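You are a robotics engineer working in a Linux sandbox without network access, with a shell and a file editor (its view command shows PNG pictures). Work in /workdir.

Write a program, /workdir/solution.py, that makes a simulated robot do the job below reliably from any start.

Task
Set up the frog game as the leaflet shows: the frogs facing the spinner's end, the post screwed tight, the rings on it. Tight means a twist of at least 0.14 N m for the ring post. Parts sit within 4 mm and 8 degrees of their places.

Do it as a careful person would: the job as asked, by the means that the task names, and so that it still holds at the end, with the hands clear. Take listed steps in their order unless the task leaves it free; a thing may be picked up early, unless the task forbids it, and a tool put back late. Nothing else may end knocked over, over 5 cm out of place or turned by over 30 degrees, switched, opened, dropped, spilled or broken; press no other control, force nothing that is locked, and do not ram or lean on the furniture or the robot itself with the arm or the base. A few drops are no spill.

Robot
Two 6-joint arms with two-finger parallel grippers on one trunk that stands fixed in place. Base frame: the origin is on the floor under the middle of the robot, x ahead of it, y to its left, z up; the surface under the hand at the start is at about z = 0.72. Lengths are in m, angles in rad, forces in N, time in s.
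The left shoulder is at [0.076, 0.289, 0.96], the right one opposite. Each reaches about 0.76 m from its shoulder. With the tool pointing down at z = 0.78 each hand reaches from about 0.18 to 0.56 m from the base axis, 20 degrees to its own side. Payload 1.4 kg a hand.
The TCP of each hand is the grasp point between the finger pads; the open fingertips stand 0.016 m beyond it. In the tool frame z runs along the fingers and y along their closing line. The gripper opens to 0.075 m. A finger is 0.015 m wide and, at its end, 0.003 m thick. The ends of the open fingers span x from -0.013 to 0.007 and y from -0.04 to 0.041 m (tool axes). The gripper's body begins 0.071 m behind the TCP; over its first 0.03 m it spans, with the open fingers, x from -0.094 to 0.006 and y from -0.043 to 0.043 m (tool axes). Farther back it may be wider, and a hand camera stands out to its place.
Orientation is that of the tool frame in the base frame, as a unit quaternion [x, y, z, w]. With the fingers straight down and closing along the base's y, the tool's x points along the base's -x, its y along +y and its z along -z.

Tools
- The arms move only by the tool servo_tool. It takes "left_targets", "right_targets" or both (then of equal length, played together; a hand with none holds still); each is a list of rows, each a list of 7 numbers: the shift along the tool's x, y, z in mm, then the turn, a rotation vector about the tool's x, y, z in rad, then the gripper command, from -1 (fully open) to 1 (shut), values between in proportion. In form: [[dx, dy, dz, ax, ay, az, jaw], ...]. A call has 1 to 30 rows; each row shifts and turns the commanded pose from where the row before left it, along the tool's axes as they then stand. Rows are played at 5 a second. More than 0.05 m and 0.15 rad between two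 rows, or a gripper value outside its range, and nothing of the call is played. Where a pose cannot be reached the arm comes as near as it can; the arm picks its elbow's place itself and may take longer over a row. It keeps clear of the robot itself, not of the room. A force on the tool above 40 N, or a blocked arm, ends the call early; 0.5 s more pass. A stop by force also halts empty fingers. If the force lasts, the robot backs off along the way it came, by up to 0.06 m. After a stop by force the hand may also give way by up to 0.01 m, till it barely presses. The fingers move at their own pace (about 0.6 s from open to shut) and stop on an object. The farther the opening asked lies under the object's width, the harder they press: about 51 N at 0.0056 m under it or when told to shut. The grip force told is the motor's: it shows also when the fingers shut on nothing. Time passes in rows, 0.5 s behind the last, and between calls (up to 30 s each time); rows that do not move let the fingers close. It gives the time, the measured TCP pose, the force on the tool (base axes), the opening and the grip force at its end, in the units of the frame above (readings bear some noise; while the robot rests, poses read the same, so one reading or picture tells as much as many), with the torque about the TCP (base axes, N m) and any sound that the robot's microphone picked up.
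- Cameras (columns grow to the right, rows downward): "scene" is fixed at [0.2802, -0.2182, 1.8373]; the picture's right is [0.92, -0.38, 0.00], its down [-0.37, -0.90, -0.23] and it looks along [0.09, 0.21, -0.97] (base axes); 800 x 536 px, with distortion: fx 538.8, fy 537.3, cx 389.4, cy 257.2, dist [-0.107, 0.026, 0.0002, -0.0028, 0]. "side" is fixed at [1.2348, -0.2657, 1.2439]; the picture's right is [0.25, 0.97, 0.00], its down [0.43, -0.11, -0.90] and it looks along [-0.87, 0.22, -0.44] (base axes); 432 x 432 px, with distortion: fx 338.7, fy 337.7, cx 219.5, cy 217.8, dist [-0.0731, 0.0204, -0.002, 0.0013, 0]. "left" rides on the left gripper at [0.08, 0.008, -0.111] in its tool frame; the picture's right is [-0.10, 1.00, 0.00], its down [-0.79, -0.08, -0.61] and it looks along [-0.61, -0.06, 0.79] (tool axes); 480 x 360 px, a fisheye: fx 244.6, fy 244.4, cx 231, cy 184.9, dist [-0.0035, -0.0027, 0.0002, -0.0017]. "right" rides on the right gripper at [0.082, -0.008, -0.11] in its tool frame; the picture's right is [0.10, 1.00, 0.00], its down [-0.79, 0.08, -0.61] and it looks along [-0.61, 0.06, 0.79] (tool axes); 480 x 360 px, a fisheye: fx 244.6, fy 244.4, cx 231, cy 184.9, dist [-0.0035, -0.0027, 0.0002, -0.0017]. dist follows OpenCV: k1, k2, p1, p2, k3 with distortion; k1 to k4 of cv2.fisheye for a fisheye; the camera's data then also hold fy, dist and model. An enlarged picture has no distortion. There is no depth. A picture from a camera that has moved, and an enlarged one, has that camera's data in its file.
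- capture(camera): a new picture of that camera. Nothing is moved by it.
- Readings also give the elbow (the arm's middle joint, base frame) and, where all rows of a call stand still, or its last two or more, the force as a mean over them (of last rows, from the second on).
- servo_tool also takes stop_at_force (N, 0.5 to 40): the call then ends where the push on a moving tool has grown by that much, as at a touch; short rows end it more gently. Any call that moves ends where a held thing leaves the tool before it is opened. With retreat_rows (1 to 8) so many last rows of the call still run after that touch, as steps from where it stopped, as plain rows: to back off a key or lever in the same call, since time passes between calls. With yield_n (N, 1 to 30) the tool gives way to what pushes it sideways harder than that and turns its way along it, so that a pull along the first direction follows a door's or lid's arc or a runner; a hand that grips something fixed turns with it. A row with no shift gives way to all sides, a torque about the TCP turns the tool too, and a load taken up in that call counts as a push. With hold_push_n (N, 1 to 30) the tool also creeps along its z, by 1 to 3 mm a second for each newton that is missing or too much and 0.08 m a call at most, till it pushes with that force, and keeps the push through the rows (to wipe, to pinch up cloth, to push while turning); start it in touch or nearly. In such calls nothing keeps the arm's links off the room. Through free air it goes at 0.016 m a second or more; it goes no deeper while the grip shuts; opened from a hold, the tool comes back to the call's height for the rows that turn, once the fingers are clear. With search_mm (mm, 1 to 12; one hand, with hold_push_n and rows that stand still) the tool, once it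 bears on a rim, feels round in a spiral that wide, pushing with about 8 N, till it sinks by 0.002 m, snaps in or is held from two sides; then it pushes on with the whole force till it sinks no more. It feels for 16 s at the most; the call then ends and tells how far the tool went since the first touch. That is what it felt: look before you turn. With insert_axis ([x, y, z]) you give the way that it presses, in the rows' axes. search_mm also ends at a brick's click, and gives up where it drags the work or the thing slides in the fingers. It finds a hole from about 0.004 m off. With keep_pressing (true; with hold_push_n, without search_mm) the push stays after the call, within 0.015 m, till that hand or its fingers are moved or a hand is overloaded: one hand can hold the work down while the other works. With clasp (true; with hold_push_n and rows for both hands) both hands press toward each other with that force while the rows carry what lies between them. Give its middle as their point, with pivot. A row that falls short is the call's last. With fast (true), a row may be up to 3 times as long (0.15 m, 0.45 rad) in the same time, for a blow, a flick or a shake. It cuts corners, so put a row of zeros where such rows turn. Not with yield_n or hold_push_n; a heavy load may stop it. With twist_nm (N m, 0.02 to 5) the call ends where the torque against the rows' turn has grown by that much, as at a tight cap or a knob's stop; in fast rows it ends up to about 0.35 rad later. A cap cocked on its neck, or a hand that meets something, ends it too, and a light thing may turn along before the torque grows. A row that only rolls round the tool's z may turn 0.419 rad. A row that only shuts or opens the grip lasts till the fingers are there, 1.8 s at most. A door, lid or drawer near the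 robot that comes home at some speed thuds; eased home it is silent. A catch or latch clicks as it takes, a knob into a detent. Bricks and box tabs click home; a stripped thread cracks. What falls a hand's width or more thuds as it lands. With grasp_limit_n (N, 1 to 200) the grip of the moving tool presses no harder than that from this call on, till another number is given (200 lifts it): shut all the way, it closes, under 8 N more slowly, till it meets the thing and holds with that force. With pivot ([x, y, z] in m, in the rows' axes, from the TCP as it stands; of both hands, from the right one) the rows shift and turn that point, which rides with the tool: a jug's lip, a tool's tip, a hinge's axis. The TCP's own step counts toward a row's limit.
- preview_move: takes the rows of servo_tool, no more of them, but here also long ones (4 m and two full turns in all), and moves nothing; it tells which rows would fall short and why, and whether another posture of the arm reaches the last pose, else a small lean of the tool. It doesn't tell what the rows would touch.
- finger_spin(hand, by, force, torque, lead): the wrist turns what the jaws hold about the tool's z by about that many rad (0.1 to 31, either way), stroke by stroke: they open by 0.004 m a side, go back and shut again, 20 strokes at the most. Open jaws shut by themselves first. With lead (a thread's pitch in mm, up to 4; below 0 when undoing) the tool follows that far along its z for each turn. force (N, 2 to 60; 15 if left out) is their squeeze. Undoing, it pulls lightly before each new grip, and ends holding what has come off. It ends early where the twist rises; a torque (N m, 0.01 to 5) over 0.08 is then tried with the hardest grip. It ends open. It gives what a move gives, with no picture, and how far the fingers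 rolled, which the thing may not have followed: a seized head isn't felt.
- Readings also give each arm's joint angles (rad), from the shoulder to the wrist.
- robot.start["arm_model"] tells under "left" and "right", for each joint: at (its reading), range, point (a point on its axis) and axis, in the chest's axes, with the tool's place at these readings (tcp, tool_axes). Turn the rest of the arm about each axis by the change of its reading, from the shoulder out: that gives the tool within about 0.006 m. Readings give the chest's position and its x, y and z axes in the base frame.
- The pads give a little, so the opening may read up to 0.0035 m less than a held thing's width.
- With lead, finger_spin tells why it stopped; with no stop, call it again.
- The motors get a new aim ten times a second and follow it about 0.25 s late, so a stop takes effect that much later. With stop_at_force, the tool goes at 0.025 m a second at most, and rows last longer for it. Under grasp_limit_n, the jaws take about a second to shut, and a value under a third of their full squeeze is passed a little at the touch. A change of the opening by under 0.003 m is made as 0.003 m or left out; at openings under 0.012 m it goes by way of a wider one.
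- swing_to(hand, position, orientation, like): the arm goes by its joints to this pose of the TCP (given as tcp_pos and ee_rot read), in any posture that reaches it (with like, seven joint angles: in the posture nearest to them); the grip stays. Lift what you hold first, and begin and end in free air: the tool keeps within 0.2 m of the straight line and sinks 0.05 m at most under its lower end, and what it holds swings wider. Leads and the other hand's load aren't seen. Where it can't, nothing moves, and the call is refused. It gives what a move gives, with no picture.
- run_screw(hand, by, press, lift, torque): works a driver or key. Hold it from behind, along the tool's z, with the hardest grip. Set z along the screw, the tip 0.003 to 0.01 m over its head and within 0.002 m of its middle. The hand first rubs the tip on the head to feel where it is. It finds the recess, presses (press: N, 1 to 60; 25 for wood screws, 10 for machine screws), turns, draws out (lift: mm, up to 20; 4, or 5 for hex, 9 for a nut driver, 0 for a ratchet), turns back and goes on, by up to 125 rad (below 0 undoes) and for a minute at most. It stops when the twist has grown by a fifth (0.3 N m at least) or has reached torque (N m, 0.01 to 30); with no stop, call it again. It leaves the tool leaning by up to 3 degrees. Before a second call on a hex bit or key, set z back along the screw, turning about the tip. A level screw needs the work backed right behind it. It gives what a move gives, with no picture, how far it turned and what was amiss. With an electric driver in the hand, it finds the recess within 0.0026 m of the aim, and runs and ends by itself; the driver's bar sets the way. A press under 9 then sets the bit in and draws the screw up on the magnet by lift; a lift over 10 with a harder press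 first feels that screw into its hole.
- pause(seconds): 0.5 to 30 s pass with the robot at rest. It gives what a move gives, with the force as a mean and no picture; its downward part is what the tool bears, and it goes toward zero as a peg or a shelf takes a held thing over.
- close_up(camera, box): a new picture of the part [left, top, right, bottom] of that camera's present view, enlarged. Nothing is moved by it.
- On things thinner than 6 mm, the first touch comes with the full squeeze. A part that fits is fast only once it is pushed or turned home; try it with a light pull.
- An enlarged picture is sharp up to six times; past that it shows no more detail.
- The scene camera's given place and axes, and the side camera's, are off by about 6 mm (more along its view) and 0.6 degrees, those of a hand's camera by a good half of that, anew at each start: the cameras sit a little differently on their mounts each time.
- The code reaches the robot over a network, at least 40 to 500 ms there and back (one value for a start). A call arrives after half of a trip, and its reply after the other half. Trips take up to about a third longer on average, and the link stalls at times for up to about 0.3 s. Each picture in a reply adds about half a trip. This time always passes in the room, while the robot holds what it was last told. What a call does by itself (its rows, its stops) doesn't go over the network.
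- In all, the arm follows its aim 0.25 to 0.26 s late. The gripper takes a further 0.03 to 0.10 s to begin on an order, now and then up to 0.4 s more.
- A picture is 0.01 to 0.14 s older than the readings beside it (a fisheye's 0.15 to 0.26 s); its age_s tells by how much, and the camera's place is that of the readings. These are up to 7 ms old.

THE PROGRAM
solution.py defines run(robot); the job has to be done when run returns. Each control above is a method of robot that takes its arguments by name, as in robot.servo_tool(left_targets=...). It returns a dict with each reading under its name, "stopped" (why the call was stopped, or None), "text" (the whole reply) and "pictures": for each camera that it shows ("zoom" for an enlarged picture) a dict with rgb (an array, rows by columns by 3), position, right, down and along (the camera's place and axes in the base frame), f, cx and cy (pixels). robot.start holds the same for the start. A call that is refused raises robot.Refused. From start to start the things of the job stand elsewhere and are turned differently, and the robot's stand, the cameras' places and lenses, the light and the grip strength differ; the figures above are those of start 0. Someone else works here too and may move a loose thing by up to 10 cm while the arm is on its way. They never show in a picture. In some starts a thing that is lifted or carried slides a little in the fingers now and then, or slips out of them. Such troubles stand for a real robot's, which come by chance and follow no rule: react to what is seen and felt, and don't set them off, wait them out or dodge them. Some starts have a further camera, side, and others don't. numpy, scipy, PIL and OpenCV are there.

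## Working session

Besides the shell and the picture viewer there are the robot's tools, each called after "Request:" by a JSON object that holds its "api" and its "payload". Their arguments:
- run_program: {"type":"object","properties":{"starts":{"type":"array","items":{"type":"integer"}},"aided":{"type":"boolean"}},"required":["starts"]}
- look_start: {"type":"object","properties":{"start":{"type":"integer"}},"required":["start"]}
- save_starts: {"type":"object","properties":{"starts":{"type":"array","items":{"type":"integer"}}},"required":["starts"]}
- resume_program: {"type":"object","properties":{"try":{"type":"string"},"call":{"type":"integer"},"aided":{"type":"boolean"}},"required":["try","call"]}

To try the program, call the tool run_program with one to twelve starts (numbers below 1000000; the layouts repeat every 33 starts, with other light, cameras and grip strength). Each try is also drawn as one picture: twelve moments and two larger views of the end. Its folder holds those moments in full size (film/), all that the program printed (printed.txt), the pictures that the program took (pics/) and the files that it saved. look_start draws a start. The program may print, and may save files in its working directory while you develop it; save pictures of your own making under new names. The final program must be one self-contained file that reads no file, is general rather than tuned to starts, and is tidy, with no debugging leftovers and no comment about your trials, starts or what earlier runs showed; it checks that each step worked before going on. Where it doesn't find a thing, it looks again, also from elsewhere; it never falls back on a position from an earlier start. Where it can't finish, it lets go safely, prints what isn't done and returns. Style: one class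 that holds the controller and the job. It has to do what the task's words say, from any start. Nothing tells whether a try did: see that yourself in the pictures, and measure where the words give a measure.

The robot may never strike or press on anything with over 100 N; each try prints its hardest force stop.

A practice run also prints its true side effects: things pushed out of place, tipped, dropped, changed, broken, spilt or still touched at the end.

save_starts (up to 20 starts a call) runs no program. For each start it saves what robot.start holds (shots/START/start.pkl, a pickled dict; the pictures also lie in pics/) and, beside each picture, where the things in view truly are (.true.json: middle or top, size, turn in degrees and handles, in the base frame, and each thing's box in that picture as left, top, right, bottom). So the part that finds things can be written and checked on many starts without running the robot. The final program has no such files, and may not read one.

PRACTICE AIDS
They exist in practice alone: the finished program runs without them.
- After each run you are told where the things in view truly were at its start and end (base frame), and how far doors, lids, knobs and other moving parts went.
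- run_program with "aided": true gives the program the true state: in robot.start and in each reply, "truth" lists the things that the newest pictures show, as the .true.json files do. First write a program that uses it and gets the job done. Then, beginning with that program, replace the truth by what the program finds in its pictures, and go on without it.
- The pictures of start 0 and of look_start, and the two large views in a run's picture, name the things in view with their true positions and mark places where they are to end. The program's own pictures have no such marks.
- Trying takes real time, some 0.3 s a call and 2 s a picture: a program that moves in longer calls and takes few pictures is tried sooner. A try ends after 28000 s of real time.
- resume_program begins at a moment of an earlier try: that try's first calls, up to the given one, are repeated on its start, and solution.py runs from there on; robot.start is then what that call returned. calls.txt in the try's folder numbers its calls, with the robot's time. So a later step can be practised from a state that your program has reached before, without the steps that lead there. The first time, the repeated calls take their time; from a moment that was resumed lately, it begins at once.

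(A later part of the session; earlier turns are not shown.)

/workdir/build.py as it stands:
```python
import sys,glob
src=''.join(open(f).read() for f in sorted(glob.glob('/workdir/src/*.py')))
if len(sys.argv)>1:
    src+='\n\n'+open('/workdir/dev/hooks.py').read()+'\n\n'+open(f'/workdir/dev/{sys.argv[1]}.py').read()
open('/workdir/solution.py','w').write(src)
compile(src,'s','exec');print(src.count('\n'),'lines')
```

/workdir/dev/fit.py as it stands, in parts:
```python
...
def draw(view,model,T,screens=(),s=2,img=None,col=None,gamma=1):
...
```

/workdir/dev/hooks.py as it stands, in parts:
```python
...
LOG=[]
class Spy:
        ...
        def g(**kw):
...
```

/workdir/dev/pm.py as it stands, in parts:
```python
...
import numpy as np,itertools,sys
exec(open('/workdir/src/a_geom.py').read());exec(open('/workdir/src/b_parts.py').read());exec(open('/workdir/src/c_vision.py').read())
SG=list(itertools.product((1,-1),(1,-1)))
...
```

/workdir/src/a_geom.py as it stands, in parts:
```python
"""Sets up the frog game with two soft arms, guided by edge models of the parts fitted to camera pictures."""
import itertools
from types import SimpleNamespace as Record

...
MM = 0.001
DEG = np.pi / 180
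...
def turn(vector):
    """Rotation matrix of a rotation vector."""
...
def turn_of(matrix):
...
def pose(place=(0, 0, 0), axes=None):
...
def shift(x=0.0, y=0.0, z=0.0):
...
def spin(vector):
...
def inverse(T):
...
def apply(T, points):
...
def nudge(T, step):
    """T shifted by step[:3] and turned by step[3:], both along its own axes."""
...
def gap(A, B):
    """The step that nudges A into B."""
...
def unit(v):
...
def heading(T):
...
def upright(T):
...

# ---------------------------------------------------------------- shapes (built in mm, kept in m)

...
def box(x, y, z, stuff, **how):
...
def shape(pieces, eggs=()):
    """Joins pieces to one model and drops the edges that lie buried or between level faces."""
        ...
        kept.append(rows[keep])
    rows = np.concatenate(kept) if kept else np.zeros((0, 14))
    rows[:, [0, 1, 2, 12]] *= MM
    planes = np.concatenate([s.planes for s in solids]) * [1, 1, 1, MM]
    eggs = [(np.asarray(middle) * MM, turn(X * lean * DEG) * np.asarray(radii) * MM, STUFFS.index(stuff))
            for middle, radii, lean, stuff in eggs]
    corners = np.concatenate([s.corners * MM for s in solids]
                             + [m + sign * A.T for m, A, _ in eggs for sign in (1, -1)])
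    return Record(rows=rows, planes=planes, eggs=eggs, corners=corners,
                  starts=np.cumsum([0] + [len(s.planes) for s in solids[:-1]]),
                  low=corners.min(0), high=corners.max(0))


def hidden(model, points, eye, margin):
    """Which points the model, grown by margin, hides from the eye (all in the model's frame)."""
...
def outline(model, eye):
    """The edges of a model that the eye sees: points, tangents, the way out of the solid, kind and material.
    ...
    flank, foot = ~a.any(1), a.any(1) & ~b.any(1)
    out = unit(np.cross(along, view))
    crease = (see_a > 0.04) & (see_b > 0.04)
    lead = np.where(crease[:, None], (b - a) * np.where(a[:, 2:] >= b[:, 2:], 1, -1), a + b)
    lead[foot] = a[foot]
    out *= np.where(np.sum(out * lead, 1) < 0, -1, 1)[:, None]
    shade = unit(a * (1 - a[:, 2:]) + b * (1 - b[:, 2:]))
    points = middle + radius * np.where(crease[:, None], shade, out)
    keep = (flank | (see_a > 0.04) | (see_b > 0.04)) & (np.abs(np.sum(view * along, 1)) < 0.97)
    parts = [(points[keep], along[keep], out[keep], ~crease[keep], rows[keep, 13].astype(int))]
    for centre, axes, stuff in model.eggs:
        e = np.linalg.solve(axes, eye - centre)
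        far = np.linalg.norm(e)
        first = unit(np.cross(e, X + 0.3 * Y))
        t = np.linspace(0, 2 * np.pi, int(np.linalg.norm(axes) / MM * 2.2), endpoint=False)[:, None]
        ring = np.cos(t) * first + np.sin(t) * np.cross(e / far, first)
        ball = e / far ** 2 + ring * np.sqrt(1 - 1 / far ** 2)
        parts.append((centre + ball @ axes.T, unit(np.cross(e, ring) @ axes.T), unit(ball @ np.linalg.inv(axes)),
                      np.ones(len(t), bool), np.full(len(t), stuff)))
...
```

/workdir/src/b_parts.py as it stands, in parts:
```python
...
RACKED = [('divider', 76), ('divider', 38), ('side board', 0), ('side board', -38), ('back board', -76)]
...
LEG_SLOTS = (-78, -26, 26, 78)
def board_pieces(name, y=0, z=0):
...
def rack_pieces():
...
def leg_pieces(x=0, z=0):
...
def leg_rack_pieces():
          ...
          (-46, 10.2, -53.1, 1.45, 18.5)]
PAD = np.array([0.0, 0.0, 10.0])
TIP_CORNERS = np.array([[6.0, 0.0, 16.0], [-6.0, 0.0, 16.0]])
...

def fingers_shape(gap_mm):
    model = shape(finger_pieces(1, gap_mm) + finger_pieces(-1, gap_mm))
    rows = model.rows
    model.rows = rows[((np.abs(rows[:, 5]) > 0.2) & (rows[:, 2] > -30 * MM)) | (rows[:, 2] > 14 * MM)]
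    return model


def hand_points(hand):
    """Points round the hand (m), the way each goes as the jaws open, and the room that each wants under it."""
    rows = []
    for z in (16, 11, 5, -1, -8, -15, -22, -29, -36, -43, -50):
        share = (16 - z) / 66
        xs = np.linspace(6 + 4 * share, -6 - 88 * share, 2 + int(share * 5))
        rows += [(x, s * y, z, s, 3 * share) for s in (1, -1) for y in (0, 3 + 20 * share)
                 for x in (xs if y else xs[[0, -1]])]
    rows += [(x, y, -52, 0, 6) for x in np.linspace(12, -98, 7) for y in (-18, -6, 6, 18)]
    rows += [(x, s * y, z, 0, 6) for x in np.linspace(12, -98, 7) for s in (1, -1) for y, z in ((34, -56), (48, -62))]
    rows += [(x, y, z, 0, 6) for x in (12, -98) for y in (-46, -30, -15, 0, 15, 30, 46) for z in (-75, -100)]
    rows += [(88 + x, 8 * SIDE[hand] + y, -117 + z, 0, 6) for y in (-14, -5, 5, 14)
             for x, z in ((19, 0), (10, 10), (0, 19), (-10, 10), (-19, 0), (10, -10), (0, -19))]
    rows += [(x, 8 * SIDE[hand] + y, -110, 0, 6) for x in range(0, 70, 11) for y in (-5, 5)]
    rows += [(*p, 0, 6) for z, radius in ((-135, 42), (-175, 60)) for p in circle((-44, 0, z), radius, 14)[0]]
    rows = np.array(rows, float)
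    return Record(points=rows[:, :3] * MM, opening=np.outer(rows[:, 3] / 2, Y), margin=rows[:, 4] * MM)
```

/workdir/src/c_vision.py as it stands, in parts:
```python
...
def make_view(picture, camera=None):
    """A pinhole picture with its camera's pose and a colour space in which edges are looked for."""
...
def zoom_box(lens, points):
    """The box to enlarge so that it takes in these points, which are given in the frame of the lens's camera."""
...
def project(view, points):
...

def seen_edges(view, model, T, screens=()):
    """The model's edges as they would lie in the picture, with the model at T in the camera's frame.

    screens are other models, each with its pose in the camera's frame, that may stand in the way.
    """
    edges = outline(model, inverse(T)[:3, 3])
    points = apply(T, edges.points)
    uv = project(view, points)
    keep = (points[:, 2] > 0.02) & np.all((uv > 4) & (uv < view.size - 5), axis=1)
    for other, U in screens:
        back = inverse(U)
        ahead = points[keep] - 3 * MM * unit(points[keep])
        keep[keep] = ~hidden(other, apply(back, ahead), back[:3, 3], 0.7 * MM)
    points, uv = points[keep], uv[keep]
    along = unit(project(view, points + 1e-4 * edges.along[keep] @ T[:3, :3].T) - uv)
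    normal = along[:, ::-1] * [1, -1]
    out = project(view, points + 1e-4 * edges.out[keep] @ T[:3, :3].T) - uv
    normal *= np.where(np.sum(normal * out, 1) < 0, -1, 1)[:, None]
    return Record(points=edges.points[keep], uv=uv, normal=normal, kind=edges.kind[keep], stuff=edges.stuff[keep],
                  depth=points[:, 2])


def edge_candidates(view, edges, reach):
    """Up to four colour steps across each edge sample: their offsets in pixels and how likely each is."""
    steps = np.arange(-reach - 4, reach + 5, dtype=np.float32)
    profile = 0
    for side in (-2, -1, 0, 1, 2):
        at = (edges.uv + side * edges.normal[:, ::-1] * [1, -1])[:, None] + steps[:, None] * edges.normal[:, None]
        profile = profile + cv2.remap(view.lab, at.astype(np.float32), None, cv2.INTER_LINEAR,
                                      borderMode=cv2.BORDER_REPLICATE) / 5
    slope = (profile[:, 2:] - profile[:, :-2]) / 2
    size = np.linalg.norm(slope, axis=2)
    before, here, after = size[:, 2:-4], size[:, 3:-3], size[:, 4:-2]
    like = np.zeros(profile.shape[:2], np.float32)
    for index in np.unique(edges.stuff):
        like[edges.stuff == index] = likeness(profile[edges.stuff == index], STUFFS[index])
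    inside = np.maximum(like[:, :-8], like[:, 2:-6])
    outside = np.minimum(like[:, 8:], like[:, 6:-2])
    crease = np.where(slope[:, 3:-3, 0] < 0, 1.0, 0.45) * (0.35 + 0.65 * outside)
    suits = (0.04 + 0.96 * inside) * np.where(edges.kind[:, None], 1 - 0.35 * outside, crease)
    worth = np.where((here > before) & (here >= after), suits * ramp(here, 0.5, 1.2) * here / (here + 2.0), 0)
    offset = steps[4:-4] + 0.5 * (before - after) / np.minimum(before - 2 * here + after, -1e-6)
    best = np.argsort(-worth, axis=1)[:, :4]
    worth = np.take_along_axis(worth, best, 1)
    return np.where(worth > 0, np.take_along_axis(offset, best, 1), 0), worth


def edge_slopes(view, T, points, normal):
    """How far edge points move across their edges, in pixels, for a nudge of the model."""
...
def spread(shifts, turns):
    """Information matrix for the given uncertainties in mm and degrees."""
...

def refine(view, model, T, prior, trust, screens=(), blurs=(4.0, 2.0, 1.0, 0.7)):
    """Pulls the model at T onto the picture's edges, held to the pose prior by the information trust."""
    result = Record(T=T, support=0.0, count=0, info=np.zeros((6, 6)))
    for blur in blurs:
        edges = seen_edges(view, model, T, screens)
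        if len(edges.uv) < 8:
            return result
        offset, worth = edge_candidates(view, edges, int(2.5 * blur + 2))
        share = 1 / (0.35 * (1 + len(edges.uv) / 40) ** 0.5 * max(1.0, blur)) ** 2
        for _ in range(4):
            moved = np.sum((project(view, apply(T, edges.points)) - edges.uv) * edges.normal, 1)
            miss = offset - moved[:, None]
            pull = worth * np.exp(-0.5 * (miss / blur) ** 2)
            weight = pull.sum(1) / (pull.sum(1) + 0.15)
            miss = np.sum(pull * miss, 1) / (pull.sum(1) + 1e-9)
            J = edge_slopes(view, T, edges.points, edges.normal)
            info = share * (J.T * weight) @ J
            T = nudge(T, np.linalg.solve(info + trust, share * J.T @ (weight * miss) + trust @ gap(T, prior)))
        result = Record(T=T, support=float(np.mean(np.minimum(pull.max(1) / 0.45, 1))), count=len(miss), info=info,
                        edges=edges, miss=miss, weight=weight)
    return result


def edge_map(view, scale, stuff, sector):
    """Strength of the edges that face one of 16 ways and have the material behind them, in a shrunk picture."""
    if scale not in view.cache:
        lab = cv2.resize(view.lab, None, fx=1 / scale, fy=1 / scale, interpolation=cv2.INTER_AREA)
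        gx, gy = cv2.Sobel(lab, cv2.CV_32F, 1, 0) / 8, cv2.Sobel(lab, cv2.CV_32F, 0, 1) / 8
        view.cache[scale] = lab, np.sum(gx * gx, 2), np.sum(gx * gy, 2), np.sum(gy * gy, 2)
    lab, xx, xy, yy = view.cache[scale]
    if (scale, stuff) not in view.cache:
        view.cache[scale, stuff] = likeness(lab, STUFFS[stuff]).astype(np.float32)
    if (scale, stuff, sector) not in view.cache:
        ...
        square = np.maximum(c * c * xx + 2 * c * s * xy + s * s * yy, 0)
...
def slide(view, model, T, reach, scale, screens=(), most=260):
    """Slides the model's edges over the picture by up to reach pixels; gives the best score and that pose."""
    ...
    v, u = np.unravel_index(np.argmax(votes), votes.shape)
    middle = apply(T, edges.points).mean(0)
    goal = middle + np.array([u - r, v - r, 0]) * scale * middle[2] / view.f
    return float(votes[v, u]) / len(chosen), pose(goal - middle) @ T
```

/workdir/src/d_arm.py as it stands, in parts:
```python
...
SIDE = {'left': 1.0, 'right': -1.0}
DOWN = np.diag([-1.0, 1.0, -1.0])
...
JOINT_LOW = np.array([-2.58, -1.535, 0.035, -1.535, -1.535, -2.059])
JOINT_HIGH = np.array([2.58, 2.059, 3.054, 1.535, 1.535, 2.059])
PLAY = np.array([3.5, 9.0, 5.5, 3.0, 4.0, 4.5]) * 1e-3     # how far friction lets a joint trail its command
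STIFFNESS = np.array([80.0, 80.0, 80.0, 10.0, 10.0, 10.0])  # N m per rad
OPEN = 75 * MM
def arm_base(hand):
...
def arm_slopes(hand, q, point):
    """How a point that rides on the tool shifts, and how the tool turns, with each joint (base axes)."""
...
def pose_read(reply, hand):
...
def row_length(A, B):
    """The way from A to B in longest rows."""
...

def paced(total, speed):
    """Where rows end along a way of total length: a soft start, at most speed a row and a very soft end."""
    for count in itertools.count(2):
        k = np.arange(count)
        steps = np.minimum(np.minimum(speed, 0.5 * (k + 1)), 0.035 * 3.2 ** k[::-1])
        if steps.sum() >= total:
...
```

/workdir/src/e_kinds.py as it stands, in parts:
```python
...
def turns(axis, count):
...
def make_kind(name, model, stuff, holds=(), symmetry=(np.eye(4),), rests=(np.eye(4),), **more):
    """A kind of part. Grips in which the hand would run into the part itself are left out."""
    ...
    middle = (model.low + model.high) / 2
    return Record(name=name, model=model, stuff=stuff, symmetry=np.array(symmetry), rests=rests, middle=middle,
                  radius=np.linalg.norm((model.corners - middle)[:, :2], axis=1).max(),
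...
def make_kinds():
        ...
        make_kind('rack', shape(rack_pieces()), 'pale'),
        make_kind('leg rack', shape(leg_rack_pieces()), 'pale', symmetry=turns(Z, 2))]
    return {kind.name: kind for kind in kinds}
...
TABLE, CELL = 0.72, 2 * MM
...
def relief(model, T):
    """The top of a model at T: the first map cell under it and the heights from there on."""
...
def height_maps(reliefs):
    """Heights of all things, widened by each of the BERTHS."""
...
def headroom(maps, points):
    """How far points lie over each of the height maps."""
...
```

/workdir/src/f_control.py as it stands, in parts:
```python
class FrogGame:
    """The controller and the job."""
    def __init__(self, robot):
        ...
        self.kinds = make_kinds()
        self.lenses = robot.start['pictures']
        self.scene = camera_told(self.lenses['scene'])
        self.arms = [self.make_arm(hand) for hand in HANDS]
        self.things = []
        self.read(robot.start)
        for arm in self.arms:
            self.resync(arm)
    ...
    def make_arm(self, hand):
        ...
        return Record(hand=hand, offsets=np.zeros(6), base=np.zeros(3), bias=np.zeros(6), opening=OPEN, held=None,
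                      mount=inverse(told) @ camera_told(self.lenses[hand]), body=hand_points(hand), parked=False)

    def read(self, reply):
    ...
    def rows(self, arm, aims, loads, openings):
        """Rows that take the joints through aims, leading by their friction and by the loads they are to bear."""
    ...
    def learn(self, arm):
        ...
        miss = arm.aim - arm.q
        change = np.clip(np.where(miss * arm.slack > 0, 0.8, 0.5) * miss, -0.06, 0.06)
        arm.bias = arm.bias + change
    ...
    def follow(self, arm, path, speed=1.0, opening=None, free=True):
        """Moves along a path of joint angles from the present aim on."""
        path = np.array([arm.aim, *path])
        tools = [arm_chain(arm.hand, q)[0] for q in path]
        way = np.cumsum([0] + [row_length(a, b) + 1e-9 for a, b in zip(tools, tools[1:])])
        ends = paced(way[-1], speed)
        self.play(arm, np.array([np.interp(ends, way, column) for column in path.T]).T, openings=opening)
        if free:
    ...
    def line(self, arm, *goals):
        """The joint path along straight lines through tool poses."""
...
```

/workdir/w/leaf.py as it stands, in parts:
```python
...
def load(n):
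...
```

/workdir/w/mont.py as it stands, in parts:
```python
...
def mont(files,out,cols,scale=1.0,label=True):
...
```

View /workdir/w/o.png

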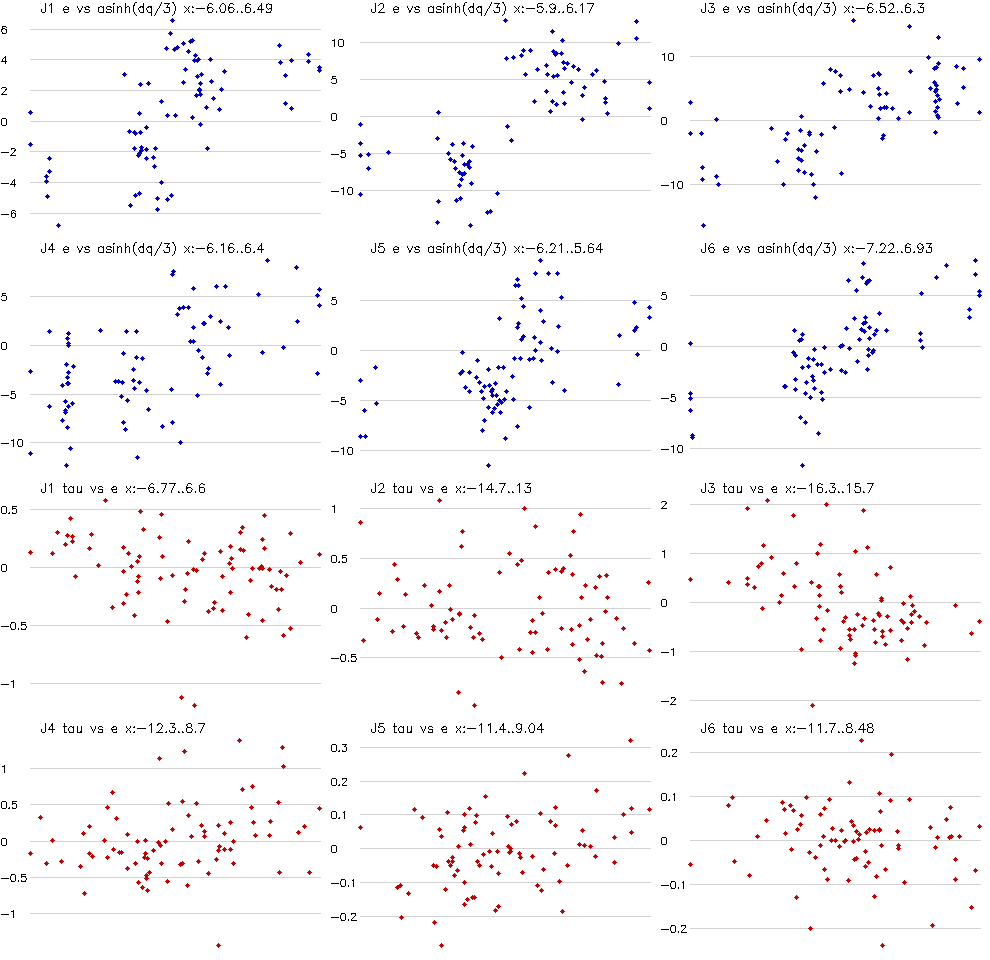

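```bash
cd /workdir; python3 - <<'E'
p='/workdir/src/c_vision.py'
s=open(p).read()
a=s.index('def seen_edges');b=s.index('def edge_candidates')
s=s[:a]+'''def seen_edges(view, model, T, screens=()):
    """The edges of the model at T as they would lie in the picture; screens are models, with poses, in the way."""
    eye, world = view.camera[:3, 3], T
    T = inverse(view.camera) @ T
    edges = outline(model, inverse(T)[:3, 3])
    points = apply(T, edges.points)
    uv = project(view, points)
    keep = (points[:, 2] > 0.02) & np.all((uv > 4) & (uv < view.size - 5), axis=1)
    framed = np.count_nonzero(keep)
    ahead = apply(world, edges.points)
    ahead += 3 * MM * unit(eye - ahead)
    for other, U in screens:
        back = inverse(U)
        keep[keep] = ~hidden(other, apply(back, ahead[keep]), apply(back, eye), 0.7 * MM)
    points, uv = points[keep], uv[keep]
    along = unit(project(view, points + 1e-4 * edges.along[keep] @ T[:3, :3].T) - uv)
    normal = along[:, ::-1] * [1, -1]
    out = project(view, points + 1e-4 * edges.out[keep] @ T[:3, :3].T) - uv
    normal *= np.where(np.sum(normal * out, 1) < 0, -1, 1)[:, None]
    return Record(points=edges.points[keep], uv=uv, normal=normal, kind=edges.kind[keep], stuff=edges.stuff[keep],
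                  share=len(uv) / max(len(keep), 1), unhidden=len(uv) / max(framed, 1))


'''+s[b:]
a=s.index('def refine');b=s.index('def edge_map')
s=s[:a]+'''def refine(view, model, T, prior, trust, screens=(), blurs=(4.0, 2.0, 1.0, 0.7)):
    """Pulls the model at T onto the picture's edges, held to the pose prior by the information trust."""
    result = Record(T=T, support=0.0, count=0, share=0.0, info=np.zeros((6, 6)))
    back = inverse(view.camera)
    for blur in blurs:
        edges = seen_edges(view, model, T, screens)
        if len(edges.uv) < 8:
            return result
        offset, worth = edge_candidates(view, edges, int(2.5 * blur + 2))
        scale = 1 / (0.35 * (1 + len(edges.uv) / 40) ** 0.5 * max(1.0, blur)) ** 2
        for _ in range(4):
            moved = np.sum((project(view, apply(back @ T, edges.points)) - edges.uv) * edges.normal, 1)
            miss = offset - moved[:, None]
            pull = worth * np.exp(-0.5 * (miss / blur) ** 2)
            weight = pull.sum(1) / (pull.sum(1) + 0.15)
            miss = np.sum(pull * miss, 1) / (pull.sum(1) + 1e-9)
            J = edge_slopes(view, back @ T, edges.points, edges.normal)
            info = scale * (J.T * weight) @ J
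            T = nudge(T, np.linalg.solve(info + trust, scale * J.T @ (weight * miss) + trust @ gap(T, prior)))
        result = Record(T=T, support=float(np.mean(np.minimum(pull.max(1) / 0.45, 1))), count=len(miss),
                        share=edges.share, info=info)
    return result


'''+s[b:]
s=s.replace('''    middle = apply(T, edges.points).mean(0)
    goal = middle + np.array([u - r, v - r, 0]) * scale * middle[2] / view.f
    return float(votes[v, u]) / len(chosen), pose(goal - middle) @ T
''','''    depth = apply(inverse(view.camera) @ T, edges.points.mean(0))[2]
    return float(votes[v, u]) / (len(chosen) + 15), pose(view.camera[:3, :2] @ [u - r, v - r] * scale * depth / view.f) @ T


def pixel_size(view, point):
    return max(apply(inverse(view.camera), point)[2], 0.05) / view.f


def on_level(view, point, height):
    """Where the camera's ray through a point meets a height."""
    eye = view.camera[:3, 3]
    return eye + (point - eye) * (height - eye[2]) / min(point[2] - eye[2], -1e-3)


def turned(T, angles, about=(0, 0, 0)):
    """T turned by each of the angles (degrees) about the upright through one of its points."""
    point = apply(T, about)
    return [pose(point) @ spin(Z * angle * DEG) @ pose(-point) @ T for angle in angles]


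def in_frame(trust, T):
    """An information matrix in base axes, restated in the axes of T."""
    axes = np.kron(np.eye(2), T[:3, :3])
    return axes.T @ trust @ axes


def hunt(view, model, guesses, reach, trust, screens=(), keep=3, level=True):
    """The best fit of a model within reach (m) of any of the guesses; with level, at the height of that guess."""
    middle = (model.low + model.high) / 2
    pixel = pixel_size(view, apply(guesses[0], middle))
    across = min(np.linalg.norm(model.high - model.low) / pixel, 1.2 * view.size[1])
    scale = int(np.clip(round(across / 70), 1, 5))
    tries = []
    for guess in guesses:
        score, T = slide(view, model, guess, reach / pixel, scale, screens)
        at = apply(T, middle)
        tries.append((score, pose(on_level(view, at, apply(guess, middle)[2]) - at) @ T if level else T))
    fits = []
    for _, T in sorted(tries, key=lambda t: -t[0])[:keep]:
        fits.append(refine(view, model, T, T, in_frame(trust, T), screens,
                           [b for b in (8, 5, 3, 2, 1.3) if b <= 2 * scale + 1] + [0.8]))
    return max(fits, key=lambda fit: fit.support * fit.count / (fit.count + 20))

''')
open(p,'w').write(s)
p='/workdir/src/d_arm.py'
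s=open(p).read()
s=s.replace("PLAY = np.array([3.5, 9.0, 5.5, 3.0, 4.0, 4.5]) * 1e-3 ","PLAY = np.array([3.0, 7.0, 4.5, 3.2, 3.5, 3.0]) * 1e-3 ")
open(p,'w').write(s)
p='/workdir/src/f_control.py'
s=open(p).read()
s=s.replace("change = np.clip(np.where(miss * arm.slack > 0, 0.8, 0.5) * miss, -0.06, 0.06)","change = np.clip(miss - 0.7 * np.clip(miss, -0.005, 0.005), -0.06, 0.06)")
open(p,'w').write(s)
p='/workdir/src/e_kinds.py'
s=open(p).read()
s=s.replace('''        make_kind('leg rack', shape(leg_rack_pieces()), 'pale', symmetry=turns(Z, 2))]''','''        make_kind('full rack', shape(rack_pieces() + [p for name, y in RACKED for p in board_pieces(name, y, 6)]), 'pale'),
        make_kind('leg rack', shape(leg_rack_pieces()), 'pale', symmetry=turns(Z, 2)),
        make_kind('full leg rack', shape(leg_rack_pieces() + [p for x in LEG_SLOTS for p in leg_pieces(x, 5)]), 'pale')]''')
open(p,'w').write(s)
E
cat > dev/core.py <<'E'
import glob as _g
exec(compile(''.join(open(_f).read() for _f in sorted(_g.glob('/workdir/src/*.py'))),'src','exec'))
def told(r,h): return pose_read(r,h)
np.set_printoptions(precision=3,suppress=True,linewidth=170)
E
cat > w/big.py <<'E'
import sys,time;sys.path[:0]=['dev','w']
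from fit import *
K=make_kinds();ims=[]
def undist(c,k=1.0):
    Km=np.array([[c['f'],0,c['cx']],[0,c['fy'],c['cy']],[0,0,1]]);K2=np.array([[c['f']*k,0,c['cx']*k],[0,c['f']*k,c['cy']*k],[0,0,1]])
    m1,m2=cv2.initUndistortRectifyMap(Km,np.array(c['dist'],float),None,K2,(int(800*k),int(536*k)),cv2.CV_32FC1)
    return {**c,'rgb':cv2.remap(c['rgb'],m1,m2,cv2.INTER_CUBIC),'f':c['f']*k,'cx':c['cx']*k,'cy':c['cy']*k}
for s in (0,5):
    v=make_view(pickle.load(open(f'runs/010_start{s}/log.pkl','rb'))[1][0]);im=None
    for name,z,yaw,mid in(('tray',.72,-90,(.48,.05)),('deck',.75,-90,(.5,.35)),('full rack',.72,0,(.53,-.2)),('full leg rack',.72,-90,(.33,.3))):
        t=time.time()
        G=[T for dy in(-.1,.1) for T in turned(pose([mid[0],mid[1]+dy,z]),yaw+np.arange(-24,25,4))]
        f=hunt(v,K[name].model,G,.15,spread((30,30,8),(.6,.6,8)))
        print(s,name,round(f.support,2),f.count,f.T[:3,3],round(heading(f.T)/DEG,1),round(time.time()-t,2))
        im=draw(v,K[name].model,f.T,img=im)
    ims.append(im)
mont(ims,'w/o.png',1,0.7)
E
python3 w/big.py
```

```text
0 tray 0.9 909 [ 0.457 -0.004  0.722] -90.2 1.03
0 deck 0.52 1595 [0.476 0.29  0.75 ] -95.9 1.17
0 full rack 0.72 1219 [ 0.54  -0.249  0.719] -13.1 0.97
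0 full leg rack 0.69 1321 [0.297 0.246 0.715] -82.1 1.2
5 tray 0.84 999 [0.514 0.158 0.722] -90.3 0.72
5 deck 0.68 1528 [0.569 0.446 0.757] -93.0 0.98
5 full rack 0.71 1566 [ 0.586 -0.074  0.718] 5.0 1.1
5 full leg rack 0.83 607 [0.392 0.431 0.72 ] -83.3 0.61
```

View /workdir/w/o.png

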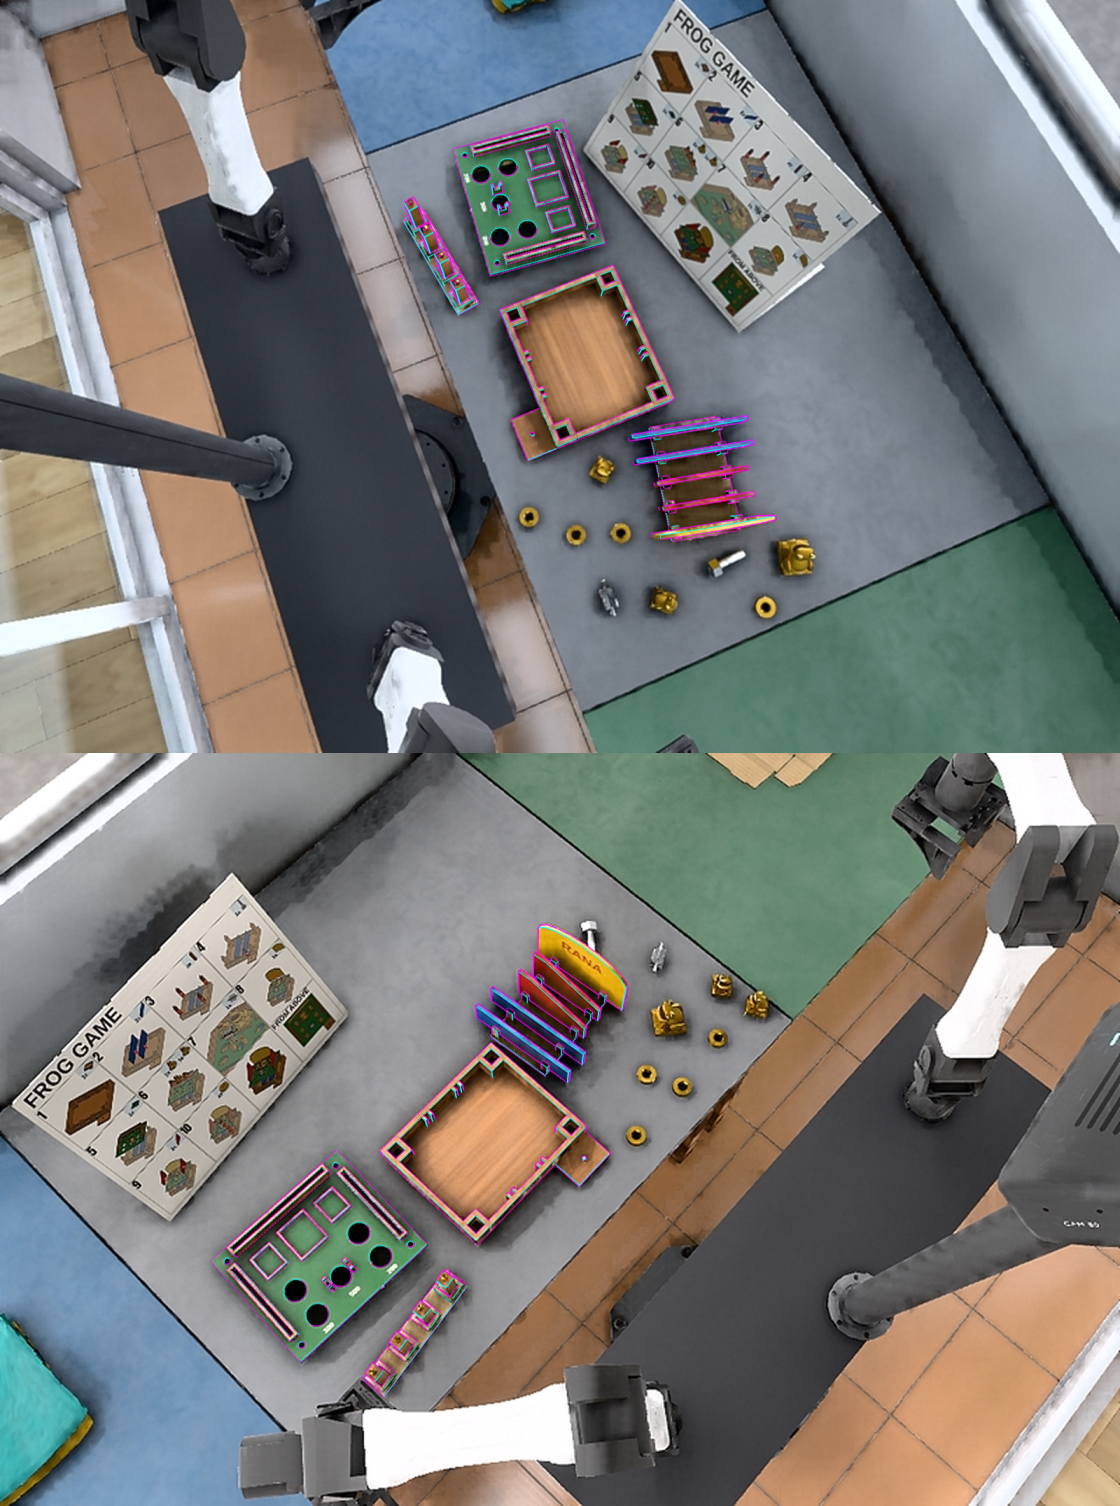

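```bash
cd /workdir; python3 - <<'E'
p='/workdir/src/a_geom.py'
s=open(p).read()
s=s.replace("    return Record(rows=rows, planes=planes, eggs=eggs, corners=corners,\n","    return Record(rows=rows, planes=planes, eggs=eggs, corners=corners, creases=True,\n")
s=s.replace("(np.abs(np.sum(view * along, 1)) < 0.97)\n","(np.abs(np.sum(view * along, 1)) < 0.97)\n    keep &= ~crease | model.creases\n")
open(p,'w').write(s)
p='/workdir/src/b_parts.py'
s=open(p).read()
s=s.replace("    rows = model.rows\n    model.rows = rows[((","    rows, model.creases = model.rows, False\n    model.rows = rows[((")
s=s.replace('''    return Record(points=rows[:, :3] * MM, opening=np.outer(rows[:, 3] / 2, Y), margin=rows[:, 4] * MM)
''','''    return Record(points=rows[:, :3] * MM, opening=np.outer(rows[:, 3] / 2, Y), margin=rows[:, 4] * MM)


''')
open(p,'w').write(s)
p='/workdir/src/f_control.py'
s=open(p).read()
s=s.replace('''        way = np.cumsum([0] + [row_length(a, b) + 1e-9 for a, b in zip(tools, tools[1:])])
        ends = paced(way[-1], speed)
''','''        way = np.cumsum(np.r_[0, np.array([row_length(a, b) + 1e-9 for a, b in zip(tools, tools[1:])]) / speed])
        ends = paced(way[-1])
''')
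s=s.replace('''        """Moves along a path of joint angles from the present aim on."""''','''        """Moves along a path of joint angles from the present aim on; speed is in longest rows, for all or each."""''')
s+='''    def maps(self, without=()):
        """Height maps of all that stands on the table, and of the robot's own shoulder plate."""
        reliefs = [self.plate]
        for thing in self.things:
            if not any(thing is other for other in (*without, *[arm.held for arm in self.arms])):
                if thing.relief is None or np.abs(gap(thing.relief[0], thing.T)).max() > 0.001:
                    thing.relief = thing.T, relief(thing.kind.model, thing.T)
                reliefs.append(thing.relief[1])
        return height_maps(reliefs)

    def clearance(self, arm, tools, maps, openings=None, load=None):
        """The least room under the hand at each tool pose, for each berth; load are more points that ride along."""
        openings = np.broadcast_to(arm.opening if openings is None else openings, len(tools))
        points, margin = arm.body.points + arm.body.opening * openings[:, None, None], arm.body.margin
        if load is not None:
            points = np.concatenate([points, np.broadcast_to(load, (len(tools), *load.shape))], 1)
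            margin = np.r_[margin, np.zeros(len(load))]
        return (headroom(maps, points @ tools[:, :3, :3].transpose(0, 2, 1) + tools[:, None, :3, 3]) - margin).min(-1)

    def travel(self, arm, goal, opening=None):
        """Takes the tool to a far pose: up out of the things, over them by the joints, and down."""
        maps = self.maps()
        load = apply(arm.grip, arm.held.kind.skin) if arm.held else None
        widest = max(arm.opening, opening or 0)

        def room_along(path):
            return self.clearance(arm, np.array([self.tool(arm, q) for q in path]), maps, widest, load)[2]

        def ascent(T):
            path, room = self.joints(arm, np.array([shift(z=z) @ T for z in np.arange(0, 0.2, 0.008)]))
            done = (room_along(path) > 0.015) | (np.r_[room[1:], -1] < min(room[0], 0.03))
            return path[:np.argmax(done) + 1]

        def raised(q, angle):
            return np.clip(q + angle * np.array([0, -1, 0, 1, 0, 0]), np.minimum(JOINT_LOW, q), np.maximum(JOINT_HIGH, q))

        up, down = ascent(self.tool(arm, arm.aim)), ascent(goal)[::-1]
        count = int(np.abs(down[0] - up[-1]).max() / 0.04) + 2
        best = None
        for a, b in sorted(itertools.product((0, 0.06, 0.14, 0.28, 0.5), repeat=2), key=sum):
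            over = np.linspace(raised(up[-1], a), raised(down[0], b), count)
            room = room_along(over)
            wanted = np.minimum(0.012 + 0.012 * np.minimum(np.arange(count), np.arange(count)[::-1]), 0.03)
            if best is None or (room - wanted).min() > best[0]:
                best = (room - wanted).min(), over
            if best[0] >= 0:
                break
        over = best[1]
        path = np.concatenate([up, np.linspace(up[-1], over[0], 4), over, np.linspace(over[-1], down[0], 4), down])
        self.follow(arm, path, np.interp(room_along(path), (0.005, 0.03), (0.4, 1.0)), opening)

    def park(self, arm):
        if not arm.parked:
            side = SIDE[arm.hand]
            self.travel(arm, pose((0.15, 0.53 * side, 1.02), turn(Z * side * 1.2) @ turn(-Y * 0.3) @ DOWN))
            arm.parked = True

    def take_over(self, arm):
        """Makes way for an arm."""
        for other in self.arms:
            if other is not arm:
                self.park(other)

'''
s=s.replace("        self.things = []\n","        self.things = []\n        self.plate = relief(shape([box((0, 135), (-430, 430), (0, 915), 'black', edges=False)]), np.eye(4))\n")
open(p,'w').write(s)
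p='/workdir/src/d_arm.py'
s=open(p).read()
s=s.replace('''def paced(total, speed):
    """Where rows end along a way of total length: a soft start, at most speed a row and a very soft end."""
    for count in itertools.count(2):
        k = np.arange(count)
        steps = np.minimum(np.minimum(speed, 0.5 * (k + 1)), 0.035 * 3.2 ** k[::-1])''','''def paced(total):
    """Where rows end along a way of total length: a soft start, at most 1 a row and a very soft end."""
    for count in itertools.count(2):
        k = np.arange(count)
        steps = np.minimum(np.minimum(1, 0.6 * (k + 1)), 0.06 * 3.0 ** k[::-1])''')
open(p,'w').write(s)
p='/workdir/src/e_kinds.py'
s=open(p).read()
s=s.replace('''    return Record(name=name, model=model, stuff=stuff, symmetry=np.array(symmetry), rests=rests, middle=middle,''','''    skin = np.r_[model.corners, model.rows[:, :3]]
    skin = skin[np.unique(np.round(skin / (np.ptp(skin, axis=0).max() / 14)), axis=0, return_index=True)[1]]
    return Record(name=name, model=model, stuff=stuff, symmetry=np.array(symmetry), rests=rests, middle=middle, skin=skin,''')
open(p,'w').write(s)
E
cat > src/g_look.py <<'E'
    # ------------------------------------------------------------ looking

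    def shoot(self, arm, points):
        """An enlarged picture of these points, by an arm's camera or, with no arm, by the scene camera."""
        name = arm.hand if arm else 'scene'
        camera = self.tool(arm) @ arm.mount if arm else self.scene
        reply = self.robot.close_up(camera=name, box=zoom_box(self.lenses[name], apply(inverse(camera), points)))
        return make_view(reply['pictures']['zoom'], camera)

    def screens(self, arm, without=()):
        """All that may hide something from a camera."""
        found = [(thing.kind.model, thing.T) for thing in self.things if not any(thing is t for t in without)]
        if arm:
            found.append((fingers_shape(round(max(arm.width, 0) / MM * 2) / 2), self.tool(arm)))
        return found

    def add(self, name, T):
        self.things.append(Record(kind=self.kinds[name], T=T, relief=None, done=False))
        return self.things[-1]

    def find_large(self, view, name, middle, height, yaw):
        """Finds a large thing in the scene camera's overview: first about where it is looked for, then all over."""
        model = self.kinds[name].model
        screens = self.screens(None)
        for places, angles in (([(0, -0.1), (0, 0.1)], np.arange(-24, 25, 4)),
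                               (itertools.product((-0.12, 0.12), (-0.45, -0.15, 0.15, 0.45)), np.arange(0, 360, 6))):
            guesses = [T for place in places for T in turned(pose((*np.add(middle, place), height)), yaw + angles)]
            fit = hunt(view, model, guesses, 0.17, spread((30, 30, 8), (0.6, 0.6, 8)), screens)
            if fit.support > 0.42:
                close = self.shoot(None, around(apply(fit.T, model.corners), 0.03))
                fit = refine(close, model, fit.T, fit.T, spread((10, 10, 8), (0.6, 0.6, 2)), screens, (6, 4, 2, 1.3, 0.8))
                if fit.support > 0.55:
                    return upright(pose(on_level(close, fit.T[:3, 3], height), fit.T[:3, :3]))
        raise RuntimeError(f'the {name} was not found')

    def survey(self):
        """Finds the tray, the deck and the two racks with what stands in them."""
        view = self.shoot(None, np.array(list(itertools.product((0.22, 0.7), (-0.45, 0.58), [TABLE]))))
        self.tray = self.add('tray', self.find_large(view, 'tray', (0.48, 0.05), TABLE, -90))
        middle = self.tray.T[:2, 3]
        self.deck = self.add('deck', self.find_large(view, 'deck', middle + (0, 0.3), TABLE + 30 * MM, -90))
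        rack = self.add('rack', self.find_large(view, 'full rack', middle + (0.05, -0.25), TABLE, 0))
        for name, y in RACKED:
            self.add(name, rack.T @ shift(0, y * MM, 6 * MM))
        rack = self.add('leg rack', self.find_large(view, 'full leg rack', middle + (-0.15, 0.27), TABLE, -90))
        for x in LEG_SLOTS:
            self.add('leg', rack.T @ shift(x * MM, 0, 5 * MM))

    def viewpoints(self, arm, point, distances, margin=0.03):
        """Tool poses in free air from which the arm's camera sees a point over its fingers, and their joints."""
        toward = point - arm_base(arm.hand)
        swing = turn(Z * np.arctan2(toward[1], toward[0]))
        tools = []
        for tilt, lean, roll in itertools.product(range(0, 61, 15), (-24, 0, 24), range(-100, 101, 25)):
            axes = swing @ turn(-Y * tilt * DEG) @ turn(X * lean * DEG) @ turn(Z * roll * DEG) @ DOWN
            tools += [pose(point - axes @ (arm.mount[:3, 3] + distance * SIGHT), axes) for distance in distances]
        tools = np.array(tools)
        q, room = self.joints(arm, tools)
        good = (room > 0.12) & ((tools[:, :3, :3] @ SIGHT)[:, 2] < -0.6)
        good[good] = self.clearance(arm, tools[good], self.maps(), OPEN)[2] > margin
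        return tools[good], q[good]

    def fit_mount(self, arm):
        """Finds how the hand's camera truly sits, from where it sees the fingers."""
        tool, model = self.tool(arm), fingers_shape(round(arm.width / MM * 2) / 2)
        view = self.shoot(arm, apply(tool, around(model.rows[:, :3], 0.008)))
        fits = [hunt(view, model, [pose(view.camera[:3, 2] * depth * MM) @ tool], 6 * MM, spread(3, 0.4), level=False)
                for depth in (-6, -3, 0, 3, 6)]
        fit = max(fits, key=lambda fit: fit.support)
        if fit.support > arm.mount_support:
            arm.mount, arm.mount_support = inverse(fit.T) @ view.camera, fit.support

    def solve_offsets(self, arm, sightings):
        """Fits the joints' offsets and the shoulder's place to camera poses; gives each sighting's misfit."""
        weight = 1 / np.repeat((1.2 * MM, 0.25 * DEG), 3)
        for _ in range(4):
            info = np.diag(1 / np.repeat((0.05, 0.015), (6, 3)) ** 2)
            pull, misfits = -info @ np.r_[arm.offsets, arm.base], []
            for q, camera in sightings:
                tool, seen = self.tool(arm, q), camera @ inverse(arm.mount)
                miss = weight * np.r_[(seen - tool)[:3, 3], turn_of(seen @ tool.T)]
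                J = weight[:, None] * np.c_[arm_slopes(arm.hand, q + arm.offsets, tool[:3, 3] - arm.base), np.eye(6, 3)]
                info, pull = info + J.T @ J, pull + J.T @ miss
                misfits.append(np.linalg.norm(miss))
            step = np.linalg.solve(info, pull)
            arm.offsets, arm.base = arm.offsets + step[:6], arm.base + step[6:]
        return info, misfits

    def calibrate(self, arm):
        """Finds the errors of an arm's readings by looking at the tray from several sides."""
        self.take_over(arm)
        tray, sightings, tried = self.tray, [], []
        middle = apply(tray.T, (0, 0, 20 * MM))
        weight = 1 / np.repeat((1.2 * MM, 0.25 * DEG), 3)
        while len(tried) < 9:
            info, misfits = self.solve_offsets(arm, sightings)
            if len(sightings) >= 4:
                if max(misfits) < 6 and arm.mount_support > 0.55:
                    return
                del sightings[int(np.argmax(misfits))]
                continue
            tools, joints = self.viewpoints(arm, middle, (0.25, 0.3), 0.05)
            gains = []
            for T, q in zip(tools, joints):
                J = weight[:, None] * np.c_[arm_slopes(arm.hand, q, T[:3, 3]), np.eye(6, 3)]
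                gains.append(np.linalg.slogdet(info + J.T @ J)[1] - 0.6 * np.abs(q - arm.q).max()
                             - 9 * sum(np.abs(q - old).max() < 0.3 for old in tried))
            best = int(np.argmax(gains))
            tried.append(joints[best])
            self.travel(arm, tools[best], 60 * MM)
            if arm.mount_support < 0.8:
                self.fit_mount(arm)
            view = self.shoot(arm, apply(tray.T, tray.kind.model.corners))
            fit = hunt(view, tray.kind.model, turned(tray.T, (-8, -4, 0, 4, 8)), 0.06, spread(20, 4),
                       self.screens(arm, [tray]), level=False)
            self.note('cal', view, tray.kind.model, fit)
            if fit.support > 0.6 and fit.share > 0.25:
                sightings.append((arm.q, tray.T @ inverse(fit.T) @ view.camera))
        raise RuntimeError(f'the {arm.hand} arm could not be calibrated')

E
python3 - <<'E'
p='/workdir/src/f_control.py'
s=open(p).read()
s=s.replace("body=hand_points(hand), parked=False)","mount_support=0.0,\n                      body=hand_points(hand), parked=False)")
open(p,'w').write(s)
p='/workdir/src/a_geom.py'
s=open(p).read()
s=s.replace('''# ---------------------------------------------------------------- shapes''','''def around(points, margin):
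    """The points, and more at a margin round each."""
    return (np.reshape(points, (-1, 1, 3)) + margin * np.r_[np.eye(3), -np.eye(3)]).reshape(-1, 3)


# ---------------------------------------------------------------- shapes''')
s=s.replace("import itertools\n","import functools\nimport itertools\n")
open(p,'w').write(s)
p='/workdir/src/b_parts.py'
s=open(p).read()
s=s.replace("def fingers_shape(","@functools.lru_cache(None)\ndef fingers_shape(")
s=s.replace("PAD = np","SIGHT = np.array([-0.3, 0.0, 0.954])  # a line of sight of the hand's camera that passes the fingers\nPAD = np")
open(p,'w').write(s)
E
cat >> dev/hooks.py <<'E'
def _draw(view,model,T,screens=(),s=1.5,img=None,col=None):
    im=cv2.resize(view.rgb[...,::-1],None,fx=s,fy=s,interpolation=cv2.INTER_CUBIC) if img is None else img
    e=seen_edges(view,model,T,screens)
    for uv,n,k in zip(e.uv,e.normal,e.kind):
        q=(uv+0.5)*s-0.5;t=n[::-1]*[1,-1]*0.8
        cv2.line(im,tuple(np.round((q-t)*16).astype(int)),tuple(np.round((q+t)*16).astype(int)),col or ((255,0,255) if k else (255,255,0)),1,cv2.LINE_AA,4)
    return im
_trace=open('trace.txt','w')
def trace(*a):
    print(*a,file=_trace,flush=True)
def _note(self,tag,view=None,model=None,fit=None,screens=(),**more):
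    n=self.robot.n
    text=' '.join(f'{k}={np.round(v,2) if isinstance(v,(float,np.ndarray)) else v}' for k,v in more.items())
    if fit is not None:text=f'sup={fit.support:.2f} n={fit.count} sh={fit.share:.2f} '+text
    trace(f"[{n} {self.reply['clock']:.0f}s] {tag} {text}")
    if view is not None:
        view.drawn=_draw(view,model,fit.T,screens,img=getattr(view,'drawn',None))
        cv2.imwrite(f'v{n:04d}.jpg',view.drawn)
        _pickle.dump(dict(rgb=view.rgb,f=view.f,centre=view.centre,camera=view.camera,T=fit.T,things=[(t.kind.name,t.T) for t in self.things],
            arms={a.hand:(self.tool(a),a.width) for a in self.arms}),open(f'v{n:04d}.pkl','wb'))
FrogGame.note=_note
E
cat > dev/p2.py <<'E'
def run(robot):
    spy=Spy(robot);g=FrogGame(spy);spy.game=g
    for a in g.arms:g.park(a)
    g.survey()
    views=[]
    for p in itertools.product((0.32,0.5,0.68),(-0.28,-0.1)):
        pass
    c=g.tray.T[:2,3]
    for dx,dy in((-.09,-.15),(-.09,-.38),(.13,-.38),(.15,-.1)):
        v=g.shoot(None,around([c[0]+dx,c[1]+dy,.73],.13));views.append(dict(rgb=v.rgb,f=v.f,centre=v.centre,camera=v.camera))
    _pickle.dump((views,[(t.kind.name,t.T) for t in g.things]),open('scene.pkl','wb'))
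    import os
    if os.getcwd().endswith(('start0','start5','start11')):
      for a in g.arms:
        g.calibrate(a);print(a.hand,a.offsets/DEG,a.base/MM,a.mount[:3,3]/MM,a.mount_support)
    _pickle.dump(LOG,open('log.pkl','wb'))
E
python3 build.py p2
```

```text
1175 lines
```

Request:
{"api": "run_program", "payload": {"starts": [0]}}

```text
start 0: the program ran to its end; ended at 65 s after 33 calls; force stops 0; side effects: none; picture: runs/011_start0/film.png
truly, at the start (base frame, m): green game deck middle [0.474, 0.294, 0.76], turned -96.0 degrees; blue lane divider middle [0.555, -0.171, 0.748], turned -13.0 degrees; red side board middle [0.538, -0.245, 0.763], turned -13.0 degrees; blue lane divider middle [0.546, -0.208, 0.748], turned -13.0 degrees; red side board middle [0.529, -0.282, 0.763], turned -13.0 degrees; yellow back board middle [0.521, -0.319, 0.783], turned -13.0 degrees; game leg middle [0.284, 0.327, 0.77], turned -82.0 degrees; game leg middle [0.291, 0.275, 0.77], turned -82.0 degrees; game leg middle [0.298, 0.224, 0.77], turned -82.0 degrees; game leg middle [0.305, 0.172, 0.77], turned -82.0 degrees; large brass frog middle [0.628, -0.41, 0.749], turned 162.0 degrees; small brass frog middle [0.416, -0.392, 0.742], turned 47.0 degrees; small brass frog middle [0.408, -0.178, 0.742], turned -52.0 degrees; paddle spinner middle [0.341, -0.357, 0.73], turned -96.0 degrees; brass throwing ring middle [0.332, -0.254, 0.724], turned -20.0 degrees; brass throwing ring middle [0.554, -0.459, 0.724], turned -103.0 degrees
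truly, at the end (base frame, m): green game deck middle [0.474, 0.294, 0.76], turned -96.0 degrees; blue lane divider middle [0.555, -0.171, 0.748], turned -13.0 degrees; red side board middle [0.538, -0.245, 0.763], turned -13.0 degrees; blue lane divider middle [0.546, -0.208, 0.748], turned -13.0 degrees; red side board middle [0.529, -0.282, 0.763], turned -13.0 degrees; yellow back board middle [0.521, -0.319, 0.783], turned -13.0 degrees; game leg middle [0.284, 0.327, 0.77], turned -82.0 degrees; game leg middle [0.291, 0.275, 0.77], turned -82.0 degrees; game leg middle [0.298, 0.224, 0.77], turned -82.0 degrees; game leg middle [0.305, 0.172, 0.77], turned -82.0 degrees; large brass frog middle [0.628, -0.41, 0.749], turned 162.0 degrees; small brass frog middle [0.416, -0.392, 0.742], turned 47.0 degrees; small brass frog middle [0.408, -0.178, 0.742], turned -52.0 degrees; paddle spinner middle [0.341, -0.357, 0.73], turned -96.0 degrees; brass throwing ring middle [0.332, -0.254, 0.724], turned -20.0 degrees; brass throwing ring middle [0.554, -0.459, 0.724], turned -103.0 degrees
left [ 0.7  -0.01  0.75  3.13 -0.51  2.97] [15.1  -2.05 -0.64] [  83.89    4.41 -115.71] 0.9540660624944742
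right [-0.8   0.34  0.13  4.04  0.78  7.5 ] [17.14  0.07 -4.33] [  78.29   -6.97 -111.15] 0.7252101450046989
```

```bash
cd /workdir; cat runs/011_start0/trace.txt; python3 w/mont.py w/o.png 4 0.5 runs/011_start0/v*.jpg; ls runs/011_start0/pics | head -30
```

```text
[14 23s] cal sup=0.86 n=775 sh=0.86 
[16 30s] cal sup=0.90 n=876 sh=0.90 
[18 34s] cal sup=0.91 n=889 sh=0.97 
[20 37s] cal sup=0.94 n=737 sh=0.89 
[24 49s] cal sup=0.91 n=701 sh=0.81 
[27 54s] cal sup=0.92 n=863 sh=0.92 
[30 58s] cal sup=0.92 n=942 sh=0.97 
[33 64s] cal sup=0.91 n=776 sh=0.82 
000_left.json
000_left.png
000_right.json
000_right.png
000_scene.json
000_scene.png
000_side.json
000_side.png
004_zoom.json
004_zoom.png
005_zoom.json
005_zoom.png
006_zoom.json
006_zoom.png
008_zoom.json
008_zoom.png
009_zoom.json
009_zoom.png
010_zoom.json
010_zoom.png
011_zoom.json
011_zoom.png
012_zoom.json
012_zoom.png
013_zoom.json
013_zoom.png
017_zoom.json
017_zoom.png
018_zoom.json
018_zoom.png
```

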